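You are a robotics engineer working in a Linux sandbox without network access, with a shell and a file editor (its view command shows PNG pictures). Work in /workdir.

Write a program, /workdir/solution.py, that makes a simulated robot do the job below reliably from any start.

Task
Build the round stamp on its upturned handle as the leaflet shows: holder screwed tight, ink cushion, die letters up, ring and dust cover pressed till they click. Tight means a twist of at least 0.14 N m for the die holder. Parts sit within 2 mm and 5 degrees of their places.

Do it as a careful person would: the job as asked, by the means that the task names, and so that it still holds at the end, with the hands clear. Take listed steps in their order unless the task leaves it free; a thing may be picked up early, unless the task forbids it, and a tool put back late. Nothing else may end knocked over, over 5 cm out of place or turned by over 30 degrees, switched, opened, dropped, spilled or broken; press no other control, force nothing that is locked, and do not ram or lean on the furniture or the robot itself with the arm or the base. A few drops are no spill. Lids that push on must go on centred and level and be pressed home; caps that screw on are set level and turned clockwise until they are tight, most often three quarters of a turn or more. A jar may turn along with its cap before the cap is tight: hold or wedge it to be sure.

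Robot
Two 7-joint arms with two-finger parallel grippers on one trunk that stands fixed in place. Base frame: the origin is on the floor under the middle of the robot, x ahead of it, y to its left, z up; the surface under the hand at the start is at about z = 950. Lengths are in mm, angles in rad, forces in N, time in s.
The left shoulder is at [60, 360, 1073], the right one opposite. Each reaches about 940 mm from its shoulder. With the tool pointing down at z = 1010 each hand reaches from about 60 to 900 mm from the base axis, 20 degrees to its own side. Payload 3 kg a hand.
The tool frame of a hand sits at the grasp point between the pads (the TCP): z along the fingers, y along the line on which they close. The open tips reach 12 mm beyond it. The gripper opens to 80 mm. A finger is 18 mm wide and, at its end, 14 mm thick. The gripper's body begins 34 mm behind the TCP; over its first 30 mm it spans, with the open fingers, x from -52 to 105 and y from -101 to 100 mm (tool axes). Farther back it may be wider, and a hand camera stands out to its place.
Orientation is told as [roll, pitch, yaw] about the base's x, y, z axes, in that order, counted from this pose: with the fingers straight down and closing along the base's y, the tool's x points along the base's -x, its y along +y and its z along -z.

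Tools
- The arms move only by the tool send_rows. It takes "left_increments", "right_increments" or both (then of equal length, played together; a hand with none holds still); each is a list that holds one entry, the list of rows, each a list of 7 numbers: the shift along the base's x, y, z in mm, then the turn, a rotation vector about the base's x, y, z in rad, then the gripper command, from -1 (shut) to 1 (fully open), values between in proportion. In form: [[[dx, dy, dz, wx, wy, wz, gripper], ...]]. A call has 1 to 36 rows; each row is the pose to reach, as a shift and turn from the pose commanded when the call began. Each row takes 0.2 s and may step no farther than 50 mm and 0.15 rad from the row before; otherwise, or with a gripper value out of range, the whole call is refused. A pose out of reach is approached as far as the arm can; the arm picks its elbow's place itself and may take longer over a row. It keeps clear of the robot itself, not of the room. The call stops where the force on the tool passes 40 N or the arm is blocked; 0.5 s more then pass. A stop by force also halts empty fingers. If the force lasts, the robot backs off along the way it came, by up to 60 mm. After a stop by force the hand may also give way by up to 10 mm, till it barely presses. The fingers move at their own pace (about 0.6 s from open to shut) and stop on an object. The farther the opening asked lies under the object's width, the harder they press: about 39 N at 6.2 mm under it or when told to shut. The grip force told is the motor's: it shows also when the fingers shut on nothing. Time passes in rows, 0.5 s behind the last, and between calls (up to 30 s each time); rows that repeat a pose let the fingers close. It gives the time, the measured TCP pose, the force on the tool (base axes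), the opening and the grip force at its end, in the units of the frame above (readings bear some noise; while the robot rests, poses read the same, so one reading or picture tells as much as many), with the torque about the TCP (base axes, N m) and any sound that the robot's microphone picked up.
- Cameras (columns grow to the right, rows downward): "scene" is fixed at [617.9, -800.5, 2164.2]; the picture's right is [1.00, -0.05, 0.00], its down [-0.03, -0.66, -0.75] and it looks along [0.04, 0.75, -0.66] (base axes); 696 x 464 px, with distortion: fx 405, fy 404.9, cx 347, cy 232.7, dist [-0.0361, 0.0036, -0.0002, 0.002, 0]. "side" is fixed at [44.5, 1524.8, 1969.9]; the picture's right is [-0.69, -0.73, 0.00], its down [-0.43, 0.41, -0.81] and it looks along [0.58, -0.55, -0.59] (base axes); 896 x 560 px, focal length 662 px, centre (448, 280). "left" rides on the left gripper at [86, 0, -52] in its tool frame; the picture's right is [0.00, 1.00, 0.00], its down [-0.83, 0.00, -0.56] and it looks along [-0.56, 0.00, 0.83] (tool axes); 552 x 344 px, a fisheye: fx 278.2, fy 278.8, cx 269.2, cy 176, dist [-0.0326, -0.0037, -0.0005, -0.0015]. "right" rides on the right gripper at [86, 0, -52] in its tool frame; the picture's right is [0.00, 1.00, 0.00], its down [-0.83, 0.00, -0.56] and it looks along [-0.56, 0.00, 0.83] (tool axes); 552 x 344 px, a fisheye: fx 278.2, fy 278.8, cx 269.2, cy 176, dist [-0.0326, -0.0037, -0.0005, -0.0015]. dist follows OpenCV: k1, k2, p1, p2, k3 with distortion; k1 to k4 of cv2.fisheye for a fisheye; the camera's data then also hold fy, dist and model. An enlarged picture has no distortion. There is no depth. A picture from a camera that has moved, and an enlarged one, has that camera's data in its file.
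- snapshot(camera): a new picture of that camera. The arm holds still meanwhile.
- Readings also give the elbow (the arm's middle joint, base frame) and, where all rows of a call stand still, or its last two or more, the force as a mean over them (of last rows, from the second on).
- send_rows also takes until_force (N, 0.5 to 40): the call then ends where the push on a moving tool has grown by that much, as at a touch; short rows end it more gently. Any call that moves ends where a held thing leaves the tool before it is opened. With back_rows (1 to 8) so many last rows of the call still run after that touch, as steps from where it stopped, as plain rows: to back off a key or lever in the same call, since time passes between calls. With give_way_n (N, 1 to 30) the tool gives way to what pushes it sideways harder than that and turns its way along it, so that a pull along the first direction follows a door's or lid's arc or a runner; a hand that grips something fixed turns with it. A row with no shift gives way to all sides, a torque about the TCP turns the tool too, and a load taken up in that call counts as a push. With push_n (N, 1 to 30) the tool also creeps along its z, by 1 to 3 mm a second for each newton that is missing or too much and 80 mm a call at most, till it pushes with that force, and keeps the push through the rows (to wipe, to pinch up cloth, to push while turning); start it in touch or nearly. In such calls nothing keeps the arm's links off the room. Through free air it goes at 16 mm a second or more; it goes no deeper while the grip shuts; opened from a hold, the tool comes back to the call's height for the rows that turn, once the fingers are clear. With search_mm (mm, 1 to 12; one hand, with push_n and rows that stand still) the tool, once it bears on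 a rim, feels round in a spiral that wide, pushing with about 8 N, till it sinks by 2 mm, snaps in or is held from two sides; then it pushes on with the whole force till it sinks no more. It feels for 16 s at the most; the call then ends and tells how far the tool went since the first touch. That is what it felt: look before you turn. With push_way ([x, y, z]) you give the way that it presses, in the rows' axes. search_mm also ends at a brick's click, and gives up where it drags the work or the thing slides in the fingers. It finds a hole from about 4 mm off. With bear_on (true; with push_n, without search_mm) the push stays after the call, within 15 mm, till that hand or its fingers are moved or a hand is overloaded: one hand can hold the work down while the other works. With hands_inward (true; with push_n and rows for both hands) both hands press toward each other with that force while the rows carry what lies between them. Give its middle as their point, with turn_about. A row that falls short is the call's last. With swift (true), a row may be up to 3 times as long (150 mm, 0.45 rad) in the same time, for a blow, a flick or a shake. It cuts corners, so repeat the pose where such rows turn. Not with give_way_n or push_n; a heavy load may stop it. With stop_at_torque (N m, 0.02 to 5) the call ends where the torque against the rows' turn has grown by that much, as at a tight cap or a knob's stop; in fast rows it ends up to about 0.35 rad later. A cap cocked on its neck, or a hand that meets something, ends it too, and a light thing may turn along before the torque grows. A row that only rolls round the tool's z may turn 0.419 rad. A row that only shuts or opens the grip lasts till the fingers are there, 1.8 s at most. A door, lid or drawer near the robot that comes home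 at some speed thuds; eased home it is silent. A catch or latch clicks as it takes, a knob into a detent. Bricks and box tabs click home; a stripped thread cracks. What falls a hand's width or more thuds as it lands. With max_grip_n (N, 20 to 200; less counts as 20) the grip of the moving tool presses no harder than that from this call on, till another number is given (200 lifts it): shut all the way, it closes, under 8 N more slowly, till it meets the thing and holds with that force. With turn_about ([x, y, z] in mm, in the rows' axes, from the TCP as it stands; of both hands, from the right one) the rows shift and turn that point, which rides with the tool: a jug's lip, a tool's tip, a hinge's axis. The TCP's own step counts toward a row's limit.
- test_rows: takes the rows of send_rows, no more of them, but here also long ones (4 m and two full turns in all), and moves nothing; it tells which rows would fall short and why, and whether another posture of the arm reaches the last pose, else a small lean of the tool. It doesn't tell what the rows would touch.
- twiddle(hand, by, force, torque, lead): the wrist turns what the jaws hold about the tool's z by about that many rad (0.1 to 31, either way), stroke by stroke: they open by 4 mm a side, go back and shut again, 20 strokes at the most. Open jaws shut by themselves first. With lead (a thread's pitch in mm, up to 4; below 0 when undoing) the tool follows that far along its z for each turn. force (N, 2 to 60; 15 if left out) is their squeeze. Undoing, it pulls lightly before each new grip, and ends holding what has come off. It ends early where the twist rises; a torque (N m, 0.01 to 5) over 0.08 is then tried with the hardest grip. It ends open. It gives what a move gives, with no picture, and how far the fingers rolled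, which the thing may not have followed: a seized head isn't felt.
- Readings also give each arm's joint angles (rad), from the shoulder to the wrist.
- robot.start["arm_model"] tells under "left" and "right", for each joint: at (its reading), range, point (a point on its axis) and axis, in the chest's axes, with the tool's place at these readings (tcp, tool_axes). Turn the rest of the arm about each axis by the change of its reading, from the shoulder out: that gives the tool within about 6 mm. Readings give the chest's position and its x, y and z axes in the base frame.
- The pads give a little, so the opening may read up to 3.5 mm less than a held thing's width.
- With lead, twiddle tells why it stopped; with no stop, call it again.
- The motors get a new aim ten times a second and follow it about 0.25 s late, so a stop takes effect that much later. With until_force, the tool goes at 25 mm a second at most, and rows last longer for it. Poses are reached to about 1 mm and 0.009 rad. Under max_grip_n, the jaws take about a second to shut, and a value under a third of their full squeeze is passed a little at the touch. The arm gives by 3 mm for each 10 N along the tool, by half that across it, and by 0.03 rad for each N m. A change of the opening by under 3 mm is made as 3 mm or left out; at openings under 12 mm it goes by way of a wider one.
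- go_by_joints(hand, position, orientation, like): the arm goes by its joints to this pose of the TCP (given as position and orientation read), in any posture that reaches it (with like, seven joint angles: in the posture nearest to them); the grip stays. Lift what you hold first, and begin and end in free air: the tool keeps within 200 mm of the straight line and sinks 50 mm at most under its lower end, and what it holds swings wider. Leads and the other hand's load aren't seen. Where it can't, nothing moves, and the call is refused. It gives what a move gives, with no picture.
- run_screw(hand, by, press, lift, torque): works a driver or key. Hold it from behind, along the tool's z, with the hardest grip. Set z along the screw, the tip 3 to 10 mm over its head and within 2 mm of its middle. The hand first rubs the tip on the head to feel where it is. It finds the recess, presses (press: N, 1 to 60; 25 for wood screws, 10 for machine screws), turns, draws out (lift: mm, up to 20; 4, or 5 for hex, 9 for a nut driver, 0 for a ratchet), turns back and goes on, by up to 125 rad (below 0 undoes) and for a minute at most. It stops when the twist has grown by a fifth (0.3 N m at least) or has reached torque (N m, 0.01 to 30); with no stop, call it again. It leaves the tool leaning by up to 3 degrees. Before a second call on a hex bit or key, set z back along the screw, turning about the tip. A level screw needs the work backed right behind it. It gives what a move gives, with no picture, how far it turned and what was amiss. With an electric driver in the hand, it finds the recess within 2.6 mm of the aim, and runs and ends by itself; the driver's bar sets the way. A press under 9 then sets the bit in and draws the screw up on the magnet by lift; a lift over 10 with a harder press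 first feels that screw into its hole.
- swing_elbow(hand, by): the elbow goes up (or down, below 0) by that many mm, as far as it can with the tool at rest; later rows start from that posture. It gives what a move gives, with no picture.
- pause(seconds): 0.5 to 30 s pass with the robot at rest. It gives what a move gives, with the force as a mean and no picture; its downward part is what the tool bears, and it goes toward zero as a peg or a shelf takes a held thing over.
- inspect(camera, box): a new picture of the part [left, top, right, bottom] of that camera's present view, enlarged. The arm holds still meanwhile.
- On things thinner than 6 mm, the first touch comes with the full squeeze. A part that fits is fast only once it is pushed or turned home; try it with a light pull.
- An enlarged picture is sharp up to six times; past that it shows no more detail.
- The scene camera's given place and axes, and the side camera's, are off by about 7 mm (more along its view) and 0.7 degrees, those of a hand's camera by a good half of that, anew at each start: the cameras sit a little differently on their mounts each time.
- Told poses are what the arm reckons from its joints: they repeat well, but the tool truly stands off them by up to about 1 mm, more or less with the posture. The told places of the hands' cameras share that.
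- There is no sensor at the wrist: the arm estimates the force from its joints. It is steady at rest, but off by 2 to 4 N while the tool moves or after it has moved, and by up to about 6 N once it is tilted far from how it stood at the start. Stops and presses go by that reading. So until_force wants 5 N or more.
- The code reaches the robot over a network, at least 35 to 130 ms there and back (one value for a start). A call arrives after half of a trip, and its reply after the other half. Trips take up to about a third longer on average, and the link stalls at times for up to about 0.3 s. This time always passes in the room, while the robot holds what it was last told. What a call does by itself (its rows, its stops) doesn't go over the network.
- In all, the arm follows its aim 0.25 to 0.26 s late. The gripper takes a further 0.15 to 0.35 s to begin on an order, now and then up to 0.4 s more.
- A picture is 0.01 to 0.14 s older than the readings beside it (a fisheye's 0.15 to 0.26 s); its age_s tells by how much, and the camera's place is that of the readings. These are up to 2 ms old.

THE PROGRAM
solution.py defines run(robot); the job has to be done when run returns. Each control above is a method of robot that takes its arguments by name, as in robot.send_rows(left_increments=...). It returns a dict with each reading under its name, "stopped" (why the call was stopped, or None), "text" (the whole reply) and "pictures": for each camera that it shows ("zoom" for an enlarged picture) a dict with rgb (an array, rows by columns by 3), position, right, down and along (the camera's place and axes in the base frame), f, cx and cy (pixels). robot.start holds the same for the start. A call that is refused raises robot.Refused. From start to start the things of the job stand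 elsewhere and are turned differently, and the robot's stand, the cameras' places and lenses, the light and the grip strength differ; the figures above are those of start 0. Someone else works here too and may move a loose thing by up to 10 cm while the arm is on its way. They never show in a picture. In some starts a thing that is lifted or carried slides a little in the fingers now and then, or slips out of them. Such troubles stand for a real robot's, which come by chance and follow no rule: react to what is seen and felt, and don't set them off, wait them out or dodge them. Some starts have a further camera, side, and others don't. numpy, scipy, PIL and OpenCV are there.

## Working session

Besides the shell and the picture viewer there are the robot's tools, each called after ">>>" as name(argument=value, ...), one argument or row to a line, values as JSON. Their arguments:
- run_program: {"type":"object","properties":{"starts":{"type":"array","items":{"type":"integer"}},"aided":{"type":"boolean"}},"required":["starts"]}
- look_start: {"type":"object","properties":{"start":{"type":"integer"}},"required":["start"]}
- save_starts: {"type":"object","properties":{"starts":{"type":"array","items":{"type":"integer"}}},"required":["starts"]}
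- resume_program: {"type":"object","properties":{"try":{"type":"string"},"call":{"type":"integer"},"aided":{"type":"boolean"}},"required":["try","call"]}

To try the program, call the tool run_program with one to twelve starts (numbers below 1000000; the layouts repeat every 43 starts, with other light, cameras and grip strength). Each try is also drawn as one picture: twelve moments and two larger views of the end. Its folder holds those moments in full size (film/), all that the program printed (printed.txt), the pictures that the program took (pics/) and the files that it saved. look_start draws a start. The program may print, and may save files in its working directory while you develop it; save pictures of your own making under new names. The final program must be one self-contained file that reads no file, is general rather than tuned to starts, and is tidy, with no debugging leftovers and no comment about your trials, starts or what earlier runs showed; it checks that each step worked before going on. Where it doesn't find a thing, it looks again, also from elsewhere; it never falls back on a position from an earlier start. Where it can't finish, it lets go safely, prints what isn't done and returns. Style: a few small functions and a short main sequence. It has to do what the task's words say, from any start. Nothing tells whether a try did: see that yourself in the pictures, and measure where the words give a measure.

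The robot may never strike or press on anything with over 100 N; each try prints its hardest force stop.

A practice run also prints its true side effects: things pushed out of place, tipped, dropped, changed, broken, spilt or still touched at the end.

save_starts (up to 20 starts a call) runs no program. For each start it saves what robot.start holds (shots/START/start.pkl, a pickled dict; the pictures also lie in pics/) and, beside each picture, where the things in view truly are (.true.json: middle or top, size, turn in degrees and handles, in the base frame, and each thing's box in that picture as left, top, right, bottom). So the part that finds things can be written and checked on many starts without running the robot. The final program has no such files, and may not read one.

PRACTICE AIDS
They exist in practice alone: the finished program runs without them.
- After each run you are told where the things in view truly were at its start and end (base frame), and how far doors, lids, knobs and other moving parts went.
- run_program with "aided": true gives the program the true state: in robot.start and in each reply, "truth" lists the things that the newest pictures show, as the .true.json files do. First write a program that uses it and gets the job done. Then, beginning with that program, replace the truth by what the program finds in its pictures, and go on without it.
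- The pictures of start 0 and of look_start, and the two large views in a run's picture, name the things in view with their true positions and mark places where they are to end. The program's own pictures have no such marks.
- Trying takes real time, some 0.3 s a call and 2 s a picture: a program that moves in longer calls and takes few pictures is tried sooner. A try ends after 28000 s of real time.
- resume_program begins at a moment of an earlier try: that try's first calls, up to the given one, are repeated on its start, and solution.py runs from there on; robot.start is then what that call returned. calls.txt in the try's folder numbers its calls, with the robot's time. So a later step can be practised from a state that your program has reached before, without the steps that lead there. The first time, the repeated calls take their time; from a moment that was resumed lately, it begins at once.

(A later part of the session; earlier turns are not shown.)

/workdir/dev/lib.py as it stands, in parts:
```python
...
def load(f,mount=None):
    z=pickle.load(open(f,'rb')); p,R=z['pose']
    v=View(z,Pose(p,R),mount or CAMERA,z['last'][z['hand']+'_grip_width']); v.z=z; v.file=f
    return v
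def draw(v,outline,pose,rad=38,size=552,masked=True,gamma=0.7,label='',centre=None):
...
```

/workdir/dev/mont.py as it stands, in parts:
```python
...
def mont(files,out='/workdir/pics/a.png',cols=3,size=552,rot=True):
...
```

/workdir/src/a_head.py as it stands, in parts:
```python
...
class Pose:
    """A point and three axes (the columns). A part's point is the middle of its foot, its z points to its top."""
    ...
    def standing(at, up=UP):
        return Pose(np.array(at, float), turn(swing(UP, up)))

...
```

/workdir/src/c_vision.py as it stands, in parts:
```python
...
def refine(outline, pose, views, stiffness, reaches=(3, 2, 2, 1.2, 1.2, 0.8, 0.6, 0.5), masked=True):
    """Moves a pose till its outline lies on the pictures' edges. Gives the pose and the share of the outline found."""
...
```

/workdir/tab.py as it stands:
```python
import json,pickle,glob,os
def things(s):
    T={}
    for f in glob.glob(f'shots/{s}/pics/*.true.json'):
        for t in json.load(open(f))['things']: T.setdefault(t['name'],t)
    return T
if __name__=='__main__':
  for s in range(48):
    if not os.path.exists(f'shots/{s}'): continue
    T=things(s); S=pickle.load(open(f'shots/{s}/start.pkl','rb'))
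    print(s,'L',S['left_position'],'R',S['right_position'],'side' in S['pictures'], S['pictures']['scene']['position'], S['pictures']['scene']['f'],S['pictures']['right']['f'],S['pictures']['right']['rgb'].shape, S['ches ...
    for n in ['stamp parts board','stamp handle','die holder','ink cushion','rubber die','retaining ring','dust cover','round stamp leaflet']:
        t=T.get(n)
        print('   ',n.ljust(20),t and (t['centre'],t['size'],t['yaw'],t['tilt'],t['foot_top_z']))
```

```bash
cd /workdir; ls; ls src dev runs; cat src/a_head.py src/b_parts.py src/c_vision.py
```

```text
dev
pics
runs
shots
solution.py
src
start0
tab.py
tab2.py
tab3.py
dev:
__pycache__
base.py
grid1.py
grid2.py
lib.py
mont.py
pads1.py
st1.py

runs:
002_start1
005_start2
006_start2
007_start2
008_start2
009_start45
010_start37
011_start37
012_start37
013_start37
014_start37
015_start37
016_start37
017_start0
018_start0
019_start0
019_start27
020_start1
020_start11
020_start14
020_start3
020_start5
020_start8
021_start8
022_start37

src:
a_head.py
b_parts.py
c_vision.py
"""Builds the round stamp on its upturned handle. Lengths are in mm, angles in rad, forces in N."""
from dataclasses import dataclass

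import cv2
import numpy as np
from numpy.lib.stride_tricks import sliding_window_view
from scipy import ndimage
from scipy.spatial import cKDTree
from scipy.spatial.transform import Rotation

X, Y, UP = np.eye(3)
FINGERS_DOWN = np.diag([-1.0, 1.0, -1.0])
TIP = 12.8  # how far the finger tips reach beyond the TCP


class Stuck(Exception):
    """A step that could not be done."""


# ---------------------------------------------------------------- geometry

def length(v):
    return np.linalg.norm(v, axis=-1)


def unit(v):
    return v / np.maximum(length(v), 1e-9)[..., None]


def turn(vector):
    return Rotation.from_rotvec(vector).as_matrix()


def angle(a, b):
    return np.arctan2(length(np.cross(a, b)), np.dot(a, b))


def swing(a, b):
    """The shortest turn that takes direction a to direction b, as a rotation vector."""
    axis = np.cross(a, b)
    return angle(a, b) * (unit(axis) if length(axis) > 1e-6 else X)


def bearing(azimuth):
    return np.array([np.cos(azimuth), np.sin(azimuth), 0.0])


@dataclass
class Pose:
    """A point and three axes (the columns). A part's point is the middle of its foot, its z points to its top."""
    at: np.ndarray
    axes: np.ndarray

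    @staticmethod
    def standing(at, up=UP):
        return Pose(np.array(at, float), turn(swing(UP, up)))

    @property
    def z(self):
        return self.axes[:, 2]

    def __call__(self, points):
        return self.at + np.asarray(points) @ self.axes.T

    def __mul__(self, other):
        return Pose(self(other.at), self.axes @ other.axes)

    def __add__(self, shift):
        return Pose(self.at + shift, self.axes)

    def inverse(self):
        return Pose(-self.at @ self.axes, self.axes.T)


# ---------------------------------------------------------------- the parts

class Part:
    """A turned part. Its profile runs (radius, height, sharp corner) from the middle of the foot round to the top."""

    def __init__(self, name, colour, grip_height, profile):
        self.name, self.colour, self.grip_height = name, np.array(colour, float), grip_height
        self.corners, self.sharp = np.array(profile, float)[:, :2], np.array(profile)[:, 2] > 0
        self.radius, self.height = self.corners.max(0)
        sides = np.roll(self.corners, -1, 0) - self.corners
        self.normals = unit(sides[:, ::-1] * [1, -1])
        solid = np.zeros((700, 300), np.uint8)
        cv2.fillPoly(solid, [np.int32(self.corners * 10 + [0, 10])], 1)
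        self.solid = cv2.erode(solid, np.ones((5, 5))) > 0
        self.rims = np.array([(k, a) for k, (r, _) in enumerate(self.corners)
                              for a in np.linspace(0, 2 * np.pi, int(r * 2.5), endpoint=False)])
        self.walls = np.array([(k, *(self.corners[k] + side * t)) for k, side in enumerate(sides)
                               for n in [int(length(side) / 2)] for t in (np.arange(n) + 0.5) / max(n, 1)])

    def facing(self, side, points, eye):
        radial = unit(points * [1, 1, 0])
        normal = radial * self.normals[side, :1] + UP * self.normals[side, 1:]
        return (normal * (eye - points)).sum(1) > 0

    def in_sight(self, points, eye):
        march = points[:, None] + unit(eye - points)[:, None] * np.arange(0.8, 66, 1.3)[:, None]
        r, z = np.hypot(march[..., 0], march[..., 1]), march[..., 2]
        return ~self.solid[np.clip(z * 10 + 10, 0, 699).astype(int), np.minimum(r * 10, 299).astype(int)].any(1)

    def outline(self, eye):
        """Points, directions and weights of the edges seen from the eye, all in the part's own frame."""
        k, around = self.rims[:, 0].astype(int), self.rims[:, 1]
        rim = cylindrical(*self.corners[k].T, around)
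        before, after = self.facing(k - 1, rim, eye), self.facing(k, rim, eye)
        weights = np.where(before != after, 1.0, 0.5 * (before & self.sharp[k]))
        k, r, z = np.tile(self.walls, (2, 1)).T
        out, up = self.normals[k.astype(int)].T
        grazing = (out * r - up * (eye[2] - z)) / (out * np.hypot(*eye[:2]) + 1e-9)
        flank = np.arctan2(eye[1], eye[0]) + np.arccos(np.clip(grazing, -1, 1)) * np.repeat([1, -1], len(self.walls))
        points = np.vstack([rim, cylindrical(r, z, flank)])
        directions = np.vstack([cylindrical(1, 0 * around, around + np.pi / 2), cylindrical(-up, out, flank)])
        weights = np.r_[weights, abs(grazing) < 0.97]
        keep = np.flatnonzero(weights)
        keep = keep[self.in_sight(points[keep], eye)]
        return points[keep], directions[keep], weights[keep]

    def faces(self, eye):
        """Points spread over the faces seen from the eye."""
        k, r, z = np.tile(self.walls, (5, 1)).T
        points = cylindrical(r, z, 2.4 * np.arange(len(k)))
        points = points[self.facing(k.astype(int), points, eye) & (r > 6)]
        return points[self.in_sight(points, eye)]

    def foot_lift(self, up):
        """How high the foot's middle lies over the lowest point when the axis points along up."""
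        return -(self.corners @ [-np.hypot(*up[:2]), up[2]]).min()


def cylindrical(r, z, around):
    return np.stack([r * np.cos(around), r * np.sin(around), z], -1)


HANDLE = Part('handle', (120, 58, 34), 50, [
    (0, 0, 0), (21, 0, 0), (23, 3, 0), (23, 17, 0), (19, 23, 0), (12.3, 30, 0), (11, 36, 0), (11.3, 43, 0),
    (14.5, 51, 0), (14.5, 54, 1), (4, 54, 1), (4, 63, 0), (3.2, 64, 1), (0, 64, 0)])
HOLDER = Part('die holder', (28, 26, 26), 19, [
    (4.2, 0, 1), (20, 0, 0), (27, 2, 1), (27, 12.4, 1), (21.8, 12.4, 1), (21.8, 23.9, 0), (21.2, 24.5, 1),
    (20.2, 24.5, 1), (19.6, 23.9, 0), (19.6, 13, 1), (0, 13, 0), (0, 11, 0), (4.2, 11, 0)])
CUSHION = Part('ink cushion', (66, 36, 110), 8, [
    (0, 0, 0), (18.5, 0, 1), (19, 0.5, 0), (19, 6.5, 0), (18.5, 7, 1), (0, 7, 0)])
DIE = Part('rubber die', (165, 58, 40), 7, [
    (0, 0, 0), (18.5, 0, 1), (19, 0.5, 0), (19, 4.2, 1), (17.1, 4.2, 1), (17.1, 8.2, 1), (0, 8.2, 0)])
RING = Part('retaining ring', (34, 62, 125), 10, [
    (22.5, 0, 1), (27, 0, 1), (27, 4.1, 1), (24.5, 4.1, 1), (24.5, 14.2, 0), (23.7, 15, 1), (17.5, 15, 1),
    (17.5, 12.6, 1), (22.5, 12.6, 0)])
COVER = Part('dust cover', (150, 150, 150), 12, [
    (25, 0, 1), (27, 0, 1), (27, 16.5, 0), (25.8, 17.7, 1), (0, 17.7, 0), (0, 16, 0), (25, 16, 0)])
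PARTS = (HANDLE, HOLDER, CUSHION, DIE, RING, COVER)


# ---------------------------------------------------------------- finding parts in pictures

CAMERA = Pose(np.array([86.0, 0, -52]), np.array([[0, 1, 0], [-0.8275, 0, -0.5615], [-0.5615, 0, 0.8275]]).T)


class View:
    """An enlarged picture from a hand's camera, with the poses of that camera and of the tool."""

    def __init__(self, picture, tool, mount, opening):
        self.tool, self.camera, self.opening, self.eye = tool, tool * mount, opening, tool(mount.at)
        self.f, self.centre = picture['f'], np.array([picture['cx'], picture['cy']])
        self.lens = np.array([[self.f, 0, self.centre[0]], [0, self.f, self.centre[1]], [0, 0, 1]])
        self.log = np.log(picture['rgb'].astype(np.float32) + 20)
        self.size = np.array(self.log.shape[1::-1])

    def project(self, points):
        seen = (points - self.eye) @ self.camera.axes
        return self.centre + self.f * seen[..., :2] / np.maximum(seen[..., 2:], 1e-3)

    def shows(self, points):
        """Which points lie in the picture and are not hidden by the hand."""
        pixels = self.project(points)
        shown = ((pixels > 2) & (pixels < self.size - 3)).all(-1)
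        eye, points = self.tool.inverse()(self.eye), self.tool.inverse()(points)
        for x in (-10, 0, 10):
            share = (x - eye[0]) / (points[..., 0] - eye[0] - 1e-9)
            _, y, z = np.moveaxis(eye + share[..., None] * (points - eye), -1, 0)
            beside = abs(y) - self.opening / 2
            hand = (z < -28) | ((z < TIP + 1) & (beside > -1.5) & (beside < 16 - np.minimum(z, 0)))
            shown &= ~(hand & (share > 0) & (share < 1.03))
        return shown

    def sample(self, pixels):
        flat = pixels.reshape(len(pixels), -1, 2).astype(np.float32)
        values = cv2.remap(self.log, flat, None, cv2.INTER_LINEAR, borderMode=cv2.BORDER_REPLICATE)
        return values.reshape(*pixels.shape[:-1], 3)

    def edges_near(self, pixels, normals, reach, blur):
        """How far along each normal the best edge lies, in pixels, and how clear it is (0 to 1)."""
        steps = np.arange(-int(reach + 3 * blur), int(reach + 3 * blur) + 1)
        along = normals[:, ::-1] * [1, -1]
        grid = (pixels[:, None, None] + normals[:, None, None] * steps[:, None, None]
                + along[:, None, None] * (np.arange(-2, 3) * blur)[:, None])
        slope = blur * length(ndimage.gaussian_filter1d(self.sample(grid).mean(2), blur, 1, order=1))
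        left, middle, right = slope[:, :-2], slope[:, 1:-1], slope[:, 2:]
        offset = steps[1:-1] + 0.5 * (right - left) / np.maximum(2 * middle - left - right, 1e-6)
        clear = (middle >= left) * (middle > right) * middle ** 2 / (middle ** 2 + 0.03 ** 2)
        best = (clear * middle ** 0.3 * np.exp(-np.minimum(abs(offset) / reach, 9) ** 2)).argmax(1)[:, None]
        return np.take_along_axis(offset, best, 1)[:, 0], np.take_along_axis(clear, best, 1)[:, 0]


def refine(outline, pose, views, stiffness, reaches=(3, 2, 2, 1.2, 1.2, 0.8, 0.6, 0.5), masked=True):
    """Moves a pose till its outline lies on the pictures' edges. Gives the pose and the share of the outline found."""
    start = pose
    for reach in reaches:
        rows, errors, weights, found, total = [], [], [], 0, 1e-9
        for view in views:
            points, directions, weight = outline(pose.inverse()(view.eye))
            points, directions = pose(points), directions @ pose.axes.T
            shown = view.shows(points) if masked else weight > 0
            if shown.sum() < 12:
                return pose, 0.0
            points, directions, weight = points[shown], directions[shown], weight[shown]
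            across = unit(np.cross(points - view.eye, directions))
            pixels = view.project(points)
            normals = unit(view.project(points + 0.1 * directions) - pixels)[:, ::-1] * [1, -1]
            scale = ((view.project(points + across) - pixels) * normals).sum(1)
            per_mm = np.median(abs(scale))
            span = max(reach * per_mm, 1.2)
            offset, clear = view.edges_near(pixels, normals, span, max(0.9, 0.16 * per_mm))
            agree = clear * np.exp(-np.minimum(abs(offset) / span, 9) ** 2)
            rows.append(np.hstack([across, np.cross(points - pose.at, across)]))
            errors.append(offset / scale)
            weights.append(weight * agree * min(per_mm / 3, 1) ** 2)
            found, total = found + weight @ agree, total + weight.sum()
        rows, errors, weights = np.vstack(rows), np.concatenate(errors), np.concatenate(weights)
        errors = np.where(weights > 1e-6, errors, 0)
        drift = np.r_[pose.at - start.at, Rotation.from_matrix(pose.axes @ start.axes.T).as_rotvec()]
        step = np.linalg.solve((rows.T * weights) @ rows + np.diag(stiffness),
                               (rows.T * weights) @ errors - stiffness * drift)
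        pose = Pose(pose.at + step[:3], turn(step[3:]) @ pose.axes)
    return pose, found / total


LOOSE = np.array([1e-3, 1e-3, 1e-3, 1, 1, 1])
LEVEL = np.array([1e-3, 1e-3, 1e-3, 1e7, 1e7, 1])
STANDING = np.array([1e-3, 1e-3, 1e4, 1e7, 1e7, 1])
```

```bash
cd /workdir; cat dev/lib.py dev/base.py dev/st1.py dev/mont.py; cat solution.py
```

```text
import sys,glob,pickle,os,time
sys.path.insert(0,'/workdir/dev'); sys.path.insert(0,'/workdir')
from mont import mont
from tab import things
exec(compile(''.join(open(f).read() for f in sorted(glob.glob('/workdir/src/*.py'))),'/tmp/all.py','exec'))
open('/tmp/all.py','w').write(''.join(open(f).read() for f in sorted(glob.glob('/workdir/src/*.py'))))
np.set_printoptions(precision=2,suppress=True,linewidth=200)
def load(f,mount=None):
    z=pickle.load(open(f,'rb')); p,R=z['pose']
    v=View(z,Pose(p,R),mount or CAMERA,z['last'][z['hand']+'_grip_width']); v.z=z; v.file=f
    return v
def draw(v,outline,pose,rad=38,size=552,masked=True,gamma=0.7,label='',centre=None):
    P,D,W=outline(pose.inverse()(v.eye)); P=pose(P); c=P.mean(0) if centre is None else centre
    u=v.project(c); k=v.f*rad/((c-v.eye)@v.camera.z)/(size/2)
    M=np.array([[k,0,u[0]-k*size/2],[0,k,u[1]-k*size/2]])
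    im=cv2.warpAffine(v.z['rgb'][...,::-1],M,(size,size),flags=cv2.INTER_CUBIC|cv2.WARP_INVERSE_MAP)
    im=((im/255.)**gamma*255).astype(np.uint8)
    sh=v.shows(P) if masked else W>0
    for q,w,s in zip((v.project(P)-M[:,2])/k,W,sh):
        cv2.circle(im,(int(q[0]*16),int(q[1]*16)),18,(0,0,255) if not s else (0,255,0) if w==1 else (0,255,255),-1,cv2.LINE_AA,4)
    im=cv2.rotate(im,cv2.ROTATE_180); cv2.putText(im,label,(3,14),0,0.45,(255,255,255),1); return im
import numpy as np, cv2, os, pickle, time
from scipy.spatial.transform import Rotation as Rot
R0=np.diag([-1.,1.,-1.])
def split(R,mid=1.14):
    """tilt rotvec (horizontal) and yaw in (-2.0, 4.28)"""
    up=-R[:,2]; ax=np.cross([0,0,1.],up); s=np.linalg.norm(ax)
    t=ax/s*np.arctan2(s,up[2]) if s>1e-9 else np.zeros(3)
    M=Rot.from_rotvec(-t).as_matrix()@R@R0
    return t,(np.arctan2(M[1,0],M[0,0])-mid+np.pi)%(2*np.pi)+mid-np.pi
def join(t,yaw): return Rot.from_rotvec(t).as_matrix()@Rot.from_rotvec([0,0,yaw]).as_matrix()@R0
class Rig:
    def __init__(s,robot):
        s.r=robot; s.last=robot.start; s.truth={}; s.n=0
        s.note(robot.start)
        s.g={h:(1.0 if s.last[h+'_finger_force']<5 else -1) for h in('left','right')}
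    def note(s,rep):
        if 'left_position' in rep: s.last=rep
        tr=rep.get('truth')
        if tr:
            for t in tr: s.truth[t['name']]=t
        return rep
    def pose(s,h):
        return np.array(s.last[h+'_position'],float), Rot.from_euler('xyz',s.last[h+'_orientation']).as_matrix()@R0
    def move(s,h,p=None,R=None,g=None,step=45,astep=0.13,hold=0,check=True,fine=False,**kw):
        p0,Ra=s.pose(h)
        p=p0 if p is None else np.array(p,float); R=Ra if R is None else R
        if g is not None: s.g[h]=g
        mid=1.14 if h=='right' else -1.14
        (t0,y0),(t1,y1)=split(Ra,mid),split(R,mid); d=p-p0
        n=max(1,int(np.ceil(max(np.linalg.norm(d)/step,np.hypot(np.linalg.norm(t1-t0),y1-y0)/astep))))
        if abs(y1-y0)>2.6:
            s.move(h,(p0+p)/2,join((t0+t1)/2,(y0+y1)/2),step=step,astep=astep); return s.move(h,p,R,step=step,astep=astep,hold=hold,fine=fine)
        rows=[[*(d*f),*Rot.from_matrix(join(t0+(t1-t0)*f,y0+(y1-y0)*f)@Ra.T).as_rotvec(),s.g[h]] for f in np.arange(1,n+1)/n]
        rows+= [rows[-1]]*hold
        rep=s.rows(h,rows,**kw)
        if check and not kw:
            q,Q=s.pose(h)
            if np.linalg.norm(q-p)>8 or Rot.from_matrix(Q@R.T).magnitude()>0.06: raise RuntimeError('short '+rep['text'])
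        if fine: rep=s.move(h,p,R,hold=1)
        return rep
    def rows(s,h,rows,**kw):
        return s.note(s.r.send_rows(**{h+'_increments':[[[float(x) for x in r] for r in rows]]},**kw))
    def cam(s,h):
        p,R=s.pose(h)
        return dict(f=278.2,fy=278.8,cx=269.2,cy=176.,dist=[-0.0326,-0.0037,-0.0005,-0.0015],model='fisheye',position=p+R@[86,0,-52],right=R@[0,1,0],down=R@[-.8275,0,-.5615],along=R@[-.5615,0,.8275])
    def save(s,z,h,name):
        z=dict(z); z['pose']=s.pose(h); z['hand']=h; z['last']={k:v for k,v in s.last.items() if k not in('pictures',)}; z['truth']=dict(s.truth)
        s.n+=1
        name=f'{s.n:03d}_{name}'.replace(' ','_')
        pickle.dump(z,open(name+'.pkl','wb')); cv2.imwrite(name+'.png',z['rgb'][...,::-1])
        return z
    def snap(s,h,name):
        return s.save(s.note(s.r.snapshot(camera=h))['pictures'][h],h,name)
    def look(s,h,pt,rad,name):
        c=s.cam(h)
        u,v=project(c,pt); half=max(46,278*rad/np.linalg.norm(np.array(pt)-c['position']))
        rep=s.note(s.r.inspect(camera=h,box=[max(0,int(u-half)),max(0,int(v-half)),min(552,int(u+half)),min(344,int(v+half))]))
        return s.save(rep['pictures']['zoom'],h,name)
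    def brief(s,rep,h):
        extra=[l for l in rep['text'].split('\n') if not l.startswith(('left_','right_','chest','head','t:','left joints','right joints'))]
        return f"t={rep['t']} p={rep[h+'_position']} o={rep[h+'_orientation']} F={rep[h+'_ft_force']} T={rep[h+'_torque']} w={rep[h+'_grip_width']} ff={rep[h+'_finger_force']} stop={rep['stopped']} {extra}"
def project(c,P):
    d=np.array(P,float)-c['position']; x,y,z=d@c['right'],d@c['down'],d@c['along']
    if c.get('model')=='fisheye':
        r=np.hypot(x,y); th=np.arctan2(r,z); k=c['dist']
        t=th*(1+k[0]*th**2+k[1]*th**4+k[2]*th**6+k[3]*th**8)
        return c['cx']+c['f']*t*x/r, c['cy']+c['fy']*t*y/r
    return c['cx']+c['f']*x/z,c['cy']+c.get('fy',c['f'])*y/z
def ori(yaw=0,pitch=0,roll=0):
    return Rot.from_euler('xyz',[roll,pitch,yaw]).as_matrix()@R0
import sys,glob; sys.path.insert(0,'dev'); sys.path.insert(0,'.')
from base import *
from mont import mont
from tab import things
class V:
    def __init__(s,z):
        s.rgb=z['rgb']; s.eye=np.array(z['position']); A=np.array([z['right'],z['down'],z['along']]); u,_,vt=np.linalg.svd(A); s.A=u@vt
        s.K=np.array([[z['f'],0,z['cx']],[0,z['f'],z['cy']],[0,0,1.]]); s.pose=z['pose']
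        im=np.log(cv2.GaussianBlur(s.rgb.astype(np.float32),(0,0),0.7)+15)
        s.tex=im-cv2.GaussianBlur(im,(0,0),4)
        v,u=np.mgrid[:im.shape[0],:im.shape[1]]
        s.rays=(np.dstack([u,v,np.ones_like(u)])@np.linalg.inv(s.K).T@s.A).astype(np.float32)
        d=s.rays@s.pose[1]
        hand=np.zeros(u.shape,bool)
        for x in(-14,0,14):
            t=(x-86)/np.minimum(d[...,0],-1e-6); y=abs(d[...,1]*t); zz=-52+d[...,2]*t
            hand|=(zz<-28)|((zz<19)&(y>33)&(y<73))
        s.free=~hand; s.tex=s.tex*s.free[...,None]; s.en=cv2.blur((s.tex**2).sum(2),(5,5))
def sweep(a,others,levels):
    cost=[]
    for h in levels:
        tot=0
        for b in others:
            H=b.K@b.A@(np.eye(3)+np.outer(a.eye-b.eye,[0,0,1])/(h-a.eye[2]))@a.A.T@np.linalg.inv(a.K)
            fl=cv2.INTER_LINEAR|cv2.WARP_INVERSE_MAP
            w=cv2.warpPerspective(b.tex,H,(552,552),flags=fl)
            d=w-a.tex
            num=cv2.blur(cv2.transform(d*d,np.ones((1,3))),(5,5)); den=cv2.warpPerspective(b.en,H,(552,552),flags=fl)+a.en
            tot=tot+(num+0.003)/(den+0.003)
        cost.append(tot/len(others))
    cost=np.array(cost); k=cost.argmin(0); c=cost.min(0)
    idx=np.arange(len(levels))[:,None,None]
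    rival=np.where(abs(idx-k)>5,cost,9).min(0)
    kk=np.clip(k,1,len(levels)-2)[None]
    c0,c1,c2=[np.take_along_axis(cost,kk+i,0)[0] for i in(-1,0,1)]
    sub=np.clip(0.5*(c0-c2)/np.maximum(c0+c2-2*c1,1e-6),-1,1)
    z=np.interp(kk[0]+sub,np.arange(len(levels)),levels)
    ok=(c<0.25)&(rival>c*1.5+0.08)&a.free&(k>0)&(k<len(levels)-1)&(a.rays[...,2]<-0.2)
    P=a.eye+a.rays*((z-a.eye[2])/a.rays[...,2])[...,None]
    return P,ok
if __name__=='__main__':
  out=[]
  for run in sys.argv[1:]:
    s=int(run.split('start')[1]); T=things(s)
    for kind in('fwd','down'):
        vs=[V(pickle.load(open(f,'rb'))) for f in sorted(glob.glob(f'{run}/*_{kind}.pkl'))]
        pts=[]; t=time.time()
        for g in(vs[:4],vs[4:]):
            for i in(0,2):
                a=g[i]; D=a.eye[2]-np.array([915,1255.]); levels=a.eye[2]-1/np.linspace(1/D[0],1/D[1],110)
                P,ok=sweep(a,[b for b in g if b is not a],levels); pts.append(P[ok])
        pts=np.vstack(pts); print(len(pts),time.time()-t)
        Hm=np.zeros((900,900)); i=((1100-pts[:,0])).astype(int); j=((450-pts[:,1])).astype(int); m=(i>=0)&(i<900)&(j>=0)&(j<900)
        np.maximum.at(Hm,(i[m],j[m]),pts[m,2]); Hm=cv2.dilate(Hm,np.ones((2,2)))
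        im=cv2.applyColorMap((np.sqrt(np.clip((Hm-945)/290,0,1))*255).astype(np.uint8),cv2.COLORMAP_JET); im[Hm==0]=0
        for n,t in T.items():
            if 'size' not in t: continue
            c=t['centre']; r=((450-c[1],1100-c[0]),(t['size'][1],t['size'][0]),-t['yaw']); cv2.polylines(im,[cv2.boxPoints(r).astype(int)],True,(255,255,255),1)
        out.append(im)
  mont(out,cols=2,size=850,rot=False)
import sys,glob,cv2,numpy as np
def mont(files,out='/workdir/pics/a.png',cols=3,size=552,rot=True):
    ims=[]
    for f in files:
        im=cv2.imread(f) if isinstance(f,str) else f
        if rot: im=cv2.rotate(im,cv2.ROTATE_180)
        k=size/max(im.shape[:2]); im=cv2.resize(im,None,fx=k,fy=k,interpolation=cv2.INTER_AREA if k<1 else cv2.INTER_CUBIC)
        if isinstance(f,str): cv2.putText(im,'/'.join(f.split('/')[-2:])[:-4][-44:],(4,16),0,0.5,(0,255,255),1)
        ims.append(im)
    H=max(i.shape[0] for i in ims)
    ims=[cv2.copyMakeBorder(i,0,H-i.shape[0],0,size-i.shape[1],0) for i in ims]
    cols=min(cols,len(ims))
    while len(ims)%cols: ims.append(np.zeros_like(ims[0]))
    cv2.imwrite(out,np.vstack([np.hstack(ims[i:i+cols]) for i in range(0,len(ims),cols)]))
if __name__=='__main__':
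    mont(sys.argv[3:],cols=int(sys.argv[1]),size=int(sys.argv[2]))
import sys; sys.path.insert(0,'/workdir/dev')
from base import *
def run(robot):
    g=Rig(robot); h='right'
    T={k:np.array(v['centre']) for k,v in g.truth.items()}
    g.move('left',g.pose('left')[0]*[1,1,0]+[0,0,1290]); g.move('left',[300,400,1290],ori(0))
    g.move(h,[330,-100,1060],ori(0,0.3),hold=2)
    for op in (1,0.3,-0.5,1):
        g.move(h,g=op,hold=5)
        p,R=g.pose(h); g.look(h,p+R@[0,0,3],40*(op+1)/2+17,'pads')
    g.move(h,[400,-100,1150],ori(0))
    for n in ['rubber die','ink cushion','die holder','retaining ring','dust cover','stamp handle']:
        c=T[n]; up=25 if n=='stamp handle' else 0
        V=[(0,0,(0,0,70)),(0,0,(70,0,70)),(0,-0.35,(0,0,105)),(1.57,0,(0,0,75)),(1.57,0.3,(0,0,70)),(3.14,0,(0,0,75)),(3.14,0.3,(0,0,70)),(-1.2,0,(0,0,75))]
        if n=='stamp handle': V=[(1.57,0,(0,-20,80)),(1.57,-0.3,(0,-10,90)),(1.57,-0.5,(0,-10,90)),(0,0,(-10,-60,80)),(0,-0.3,(-10,-60,80)),(3.14,0,(0,-60,80))]
        if n in('retaining ring','dust cover'): V=[(0,0,(0,0,70)),(0,0,(50,0,70)),(0,-0.35,(0,0,105)),(1.57,0,(0,0,75)),(3.14,0,(0,0,75)),(3.14,0,(-60,0,75)),(3.14,-0.3,(0,0,95))]
        for yaw,pitch,off in V:
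            R=ori(yaw,pitch); p=c+off+[0,0,up]+(0 if not pitch else -R[:,2]*[70,70,0])
            g.move(h,g.pose(h)[0]*[1,1,0]+[0,0,1130]); g.move(h,[*p[:2],1130],R); g.move(h,p,R,hold=2); g.look(h,c,40,n)
```

```bash
cd /workdir; ls runs/022_start37/*.pkl | xargs -n1 basename | tr '\n' ' '; echo; ls runs/016_start37/*.pkl | xargs -n1 basename | tr '\n' ' '; echo; ls runs/010_start37/*.pkl | xargs -n1 basename | tr '\n' ' '; cat tab.py | head -20
python3 - <<'E'
import pickle,glob
z=pickle.load(open(sorted(glob.glob('/workdir/runs/022_start37/*.pkl'))[6],'rb'))
for k,v in z['truth'].items(): print(k,v)
print({k:v for k,v in z.items() if k not in('rgb','truth','last')})
E
```

```text
001_pads.pkl 002_pads.pkl 003_pads.pkl 004_pads.pkl 005_rubber_die.pkl 006_rubber_die.pkl 007_rubber_die.pkl 008_rubber_die.pkl 009_rubber_die.pkl 010_rubber_die.pkl 011_rubber_die.pkl 012_rubber_die.pkl 013_ink_cushion.pkl 014_ink_cushion.pkl 015_ink_cushion.pkl 016_ink_cushion.pkl 017_ink_cushion.pkl 018_ink_cushion.pkl 019_ink_cushion.pkl 020_ink_cushion.pkl 021_die_holder.pkl 022_die_holder.pkl 023_die_holder.pkl 024_die_holder.pkl 025_die_holder.pkl 026_die_holder.pkl 027_die_holder.pkl 028_die_holder.pkl 029_retaining_ring.pkl 030_retaining_ring.pkl 031_retaining_ring.pkl 032_retaining_ring.pkl 033_retaining_ring.pkl 034_retaining_ring.pkl 
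001_top.pkl 002_ink_cushion_above.pkl 003_ink_cushion_grip.pkl 004_ink_cushion_hand.pkl 005_ink_cushion_over.pkl 006_ink_cushion_near.pkl 007_ink_cushion_touch.pkl 008_ink_cushion_open.pkl 009_ink_cushion_done.pkl 010_rubber_die_above.pkl 011_rubber_die_grip.pkl 012_rubber_die_hand.pkl 013_rubber_die_over.pkl 014_rubber_die_near.pkl 015_rubber_die_touch.pkl 016_rubber_die_open.pkl 017_rubber_die_done.pkl 018_retaining_ring_above.pkl 019_retaining_ring_grip.pkl 020_retaining_ring_hand.pkl 021_retaining_ring_over.pkl 022_retaining_ring_near.pkl 023_retaining_ring_down.pkl 024_retaining_ring_down.pkl 025_retaining_ring_down.pkl 026_retaining_ring_down.pkl 027_retaining_ring_down.pkl 028_retaining_ring_down.pkl 029_retaining_ring_down.pkl 030_retaining_ring_down.pkl 031_retaining_ring_down.pkl 032_retaining_ring_down.pkl 033_retaining_ring_down.pkl 034_retaining_ring_push.pkl 035_retaining_ring_open.pkl 036_retaining_ring_done.pkl 037_dust_cover_above.pkl 038_dust_cover_grip.pkl 039_dust_cover_hand.pkl 040_dust_cover_over.pkl 041_dust_cover_near.pkl 042_dust_cover_down.pkl 043_dust_cover_down.pkl 044_dust_cover_down.pkl 045_dust_cover_down.pkl 046_dust_cover_down.pkl 047_dust_cover_down.pkl 048_dust_cover_down.pkl 049_dust_cover_down.pkl 050_dust_cover_push.pkl 051_dust_cover_open.pkl 052_dust_cover_done.pkl 
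001_die_holder_grip.pkl 002_die_holder_hand.pkl 003_die_holder_side.pkl 004_die_holder_under.pkl 005_ink_cushion_grip.pkl 006_ink_cushion_hand.pkl 007_ink_cushion_side.pkl 008_ink_cushion_under.pkl 009_rubber_die_grip.pkl 010_rubber_die_hand.pkl 011_rubber_die_side.pkl 012_rubber_die_under.pkl 013_dust_cover_grip.pkl 014_dust_cover_hand.pkl 015_dust_cover_side.pkl 016_dust_cover_under.pkl 017_stamp_handle_grip.pkl 018_stamp_handle_hand.pkl 019_stamp_handle_side.pkl 020_stamp_handle_under.pkl 021_end.pkl import json,pickle,glob,os
def things(s):
    T={}
    for f in glob.glob(f'shots/{s}/pics/*.true.json'):
        for t in json.load(open(f))['things']: T.setdefault(t['name'],t)
    return T
if __name__=='__main__':
  for s in range(48):
    if not os.path.exists(f'shots/{s}'): continue
    T=things(s); S=pickle.load(open(f'shots/{s}/start.pkl','rb'))
    print(s,'L',S['left_position'],'R',S['right_position'],'side' in S['pictures'], S['pictures']['scene']['position'], S['pictures']['scene']['f'],S['pictures']['right']['f'],S['pictures']['right']['rgb'].shape, S['chest position'])
    for n in ['stamp parts board','stamp handle','die holder','ink cushion','rubber die','retaining ring','dust cover','round stamp leaflet']:
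        t=T.get(n)
        print('   ',n.ljust(20),t and (t['centre'],t['size'],t['yaw'],t['tilt'],t['foot_top_z']))
stamp handle {'name': 'stamp handle', 'centre': [589.0, 132.0, 982.0], 'size': [46.0, 46.0, 64.0], 'yaw': -75.0, 'tilt': 0, 'foot_top_z': [950.0, 1014.0]}
ink cushion {'name': 'ink cushion', 'centre': [585.0, -83.0, 973.0], 'size': [38.0, 38.0, 7.0], 'yaw': -91.0, 'tilt': 0, 'foot_top_z': [970.0, 977.0]}
rubber die {'name': 'rubber die', 'centre': [584.0, -163.0, 974.0], 'size': [38.0, 38.0, 9.0], 'yaw': -91.0, 'tilt': 0, 'foot_top_z': [970.0, 979.0]}
die holder {'name': 'die holder', 'centre': [583.0, 17.0, 971.0], 'size': [54.0, 54.0, 24.0], 'yaw': 80.0, 'tilt': 0, 'foot_top_z': [959.0, 983.0]}
retaining ring {'name': 'retaining ring', 'centre': [665.0, -11.0, 966.0], 'size': [54.0, 54.0, 15.0], 'yaw': -142.0, 'tilt': 0, 'foot_top_z': [959.0, 974.0]}
dust cover {'name': 'dust cover', 'centre': [692.0, -133.0, 968.0], 'size': [54.0, 54.0, 18.0], 'yaw': 26.0, 'tilt': 0, 'foot_top_z': [959.0, 976.0]}
round stamp leaflet {'name': 'round stamp leaflet', 'centre': [670.0, 393.0, 1083.0], 'size': [420.0, 193.0, 265.0], 'yaw': -93.0, 'tilt': 0, 'foot_top_z': [950.0, 1215.0]}
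invoice book {'name': 'invoice book', 'centre': [478.0, 200.0, 954.0], 'size': [150.0, 85.0, 8.0], 'yaw': -90.0, 'tilt': 0, 'foot_top_z': [950.0, 958.0]}
copia fiel stamp {'name': 'copia fiel stamp', 'centre': [458.0, -100.0, 980.0], 'size': [60.0, 28.0, 60.0], 'yaw': -90.0, 'tilt': 0, 'foot_top_z': [950.0, 1010.0]}
ink pad {'name': 'ink pad', 'centre': [470.0, -230.0, 957.0], 'size': [110.0, 70.0, 15.0], 'yaw': -90.0, 'tilt': 0, 'foot_top_z': [950.0, 965.0]}
pagado stamp {'name': 'pagado stamp', 'centre': [458.0, 0.0, 980.0], 'size': [60.0, 28.0, 60.0], 'yaw': -90.0, 'tilt': 0, 'foot_top_z': [950.0, 1010.0]}
red jar lid {'name': 'red jar lid', 'centre': [915.0, 184.0, 1124.0], 'size': [111.0, 108.0, 24.0], 'yaw': -90.0, 'tilt': 0, 'foot_top_z': [1112.0, 1136.0]}
order book {'name': 'order book', 'centre': [478.0, 400.0, 954.0], 'size': [150.0, 85.0, 8.0], 'yaw': -90.0, 'tilt': 0, 'foot_top_z': [950.0, 958.0]}
highlighter {'name': 'highlighter', 'centre': [895.0, 206.0, 1038.0], 'size': [22.0, 82.0, 13.0], 'yaw': -48.0, 'tilt': 0, 'foot_top_z': [1032.0, 1045.0]}
stamp parts board {'name': 'stamp parts board', 'centre': [625.0, -84.0, 960.0], 'size': [240.0, 170.0, 20.0], 'yaw': -91.0, 'tilt': 0, 'foot_top_z': [950.0, 970.0]}
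bank card {'name': 'bank card', 'centre': [475.0, 600.0, 951.0], 'size': [86.0, 54.0, 2.0], 'yaw': -98.0, 'tilt': 0, 'foot_top_z': [950.0, 952.0]}
tape dispenser {'name': 'tape dispenser', 'centre': [746.0, -320.0, 989.0], 'size': [74.0, 221.0, 78.0], 'yaw': -94.0, 'tilt': 0, 'foot_top_z': [950.0, 1028.0]}
tape dispenser roll {'name': 'tape dispenser roll', 'centre': [790.0, -324.0, 1022.0], 'moves': 'turns', 'axis': [-0.07, -1.0, 0.0], 'pivot': [790.0, -324.0, 1022.0], 'now': 0.0, 'shut_open': [0.0, 360.0]}
pink counter display {'name': 'pink counter display', 'centre': [904.0, -311.0, 1092.0], 'size': [190.0, 90.0, 285.0], 'yaw': -90.0, 'tilt': 0, 'foot_top_z': [950.0, 1235.0]}
gel pen {'name': 'gel pen', 'centre': [916.0, -62.0, 1057.0], 'size': [10.0, 10.0, 190.0], 'yaw': 173.0, 'tilt': 4, 'foot_top_z': [962.0, 1152.0]}
ballpoint pen {'name': 'ballpoint pen', 'centre': [929.0, -170.0, 1042.0], 'size': [10.0, 10.0, 160.0], 'yaw': -172.0, 'tilt': 5, 'foot_top_z': [962.0, 1122.0]}
eraser {'name': 'eraser', 'centre': [907.0, -248.0, 963.0], 'size': [35.0, 60.0, 20.0], 'yaw': -90.0, 'tilt': 0, 'foot_top_z': [953.0, 973.0]}
{'position': array([ 460. , -161.9, 1098. ]), 'right': array([ 0.0025,  1.    , -0.0033]), 'down': array([0.5858, 0.0012, 0.8104]), 'along': array([ 0.8104, -0.004 , -0.5858]), 'f': 1104.9, 'cx': 276.6, 'cy': 480.2, 'age_s': 0.207, 'pose': (array([ 560.2, -162.8, 1078.6]), array([[-0.93971326,  0.00336781,  0.34194684],
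       [ 0.00187943,  0.99998726, -0.00468389],
       [-0.34195826, -0.00375885, -0.93970762]])), 'hand': 'right'}
```

```bash
cd /workdir; cat > dev/t1.py <<'E'
from lib import *
NM={'rubber_die':DIE,'ink_cushion':CUSHION,'die_holder':HOLDER,'retaining_ring':RING}
ims=[]
for n,part in NM.items():
    fs=sorted(glob.glob(f'runs/022_start37/*_{n}.pkl'))
    for f in fs[:6]:
        v=load(f); t=v.z['truth'][n.replace('_',' ')]
        p0=Pose.standing([*t['centre'][:2],t['foot_top_z'][0]])
        t0=time.time(); p,s=refine(part.outline,p0,[v],LEVEL,reaches=(5,4,3,3,2,2,1.2,1.2,0.8,0.6,0.5))
        print(n,p.at-p0.at,round(s,2),round(time.time()-t0,2))
        ims.append(draw(v,part.outline,p,size=330))
mont(ims,cols=6,size=330,rot=False)
E
python3 dev/t1.py
```

```text
rubber_die [ 4.93  0.77 -3.35] 0.84 0.02
rubber_die [ 2.32  0.53 -5.21] 0.53 0.02
rubber_die [ 5.86  0.6  -1.52] 0.8 0.02
rubber_die [-1.14  4.63 -3.44] 0.87 0.02
rubber_die [ -0.62   4.73 -11.32] 0.74 0.02
rubber_die [-5.17 -0.92 -3.64] 0.82 0.02
ink_cushion [ 5.71  0.96 -2.81] 0.87 0.02
ink_cushion [ 5.07  0.93 -2.72] 0.87 0.02
ink_cushion [ 6.41  0.82 -1.08] 0.86 0.02
ink_cushion [-0.14  4.67 -2.99] 0.92 0.02
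ink_cushion [-0.52  3.2  -3.6 ] 0.91 0.02
ink_cushion [-3.96 -0.9  -3.47] 0.92 0.02
die_holder [ 4.64  1.11 -3.99] 0.79 0.05
die_holder [0.49 0.45 8.53] 0.45 0.04
die_holder [ 5.46  1.   -1.51] 0.76 0.04
die_holder [-1.07  4.28 -2.28] 0.81 0.04
die_holder [-1.06  3.45 -3.34] 0.78 0.05
die_holder [-4.57 -0.64 -2.8 ] 0.79 0.04
retaining_ring [ 4.54  1.19 -2.61] 0.85 0.04
retaining_ring [ 4.64  0.99 -2.57] 0.82 0.04
retaining_ring [ 5.48  1.34 -0.89] 0.83 0.04
retaining_ring [-0.59  4.43 -2.9 ] 0.84 0.04
retaining_ring [-3.95 -0.76 -3.07] 0.86 0.04
retaining_ring [-4.14 -0.79 -2.95] 0.87 0.04
```

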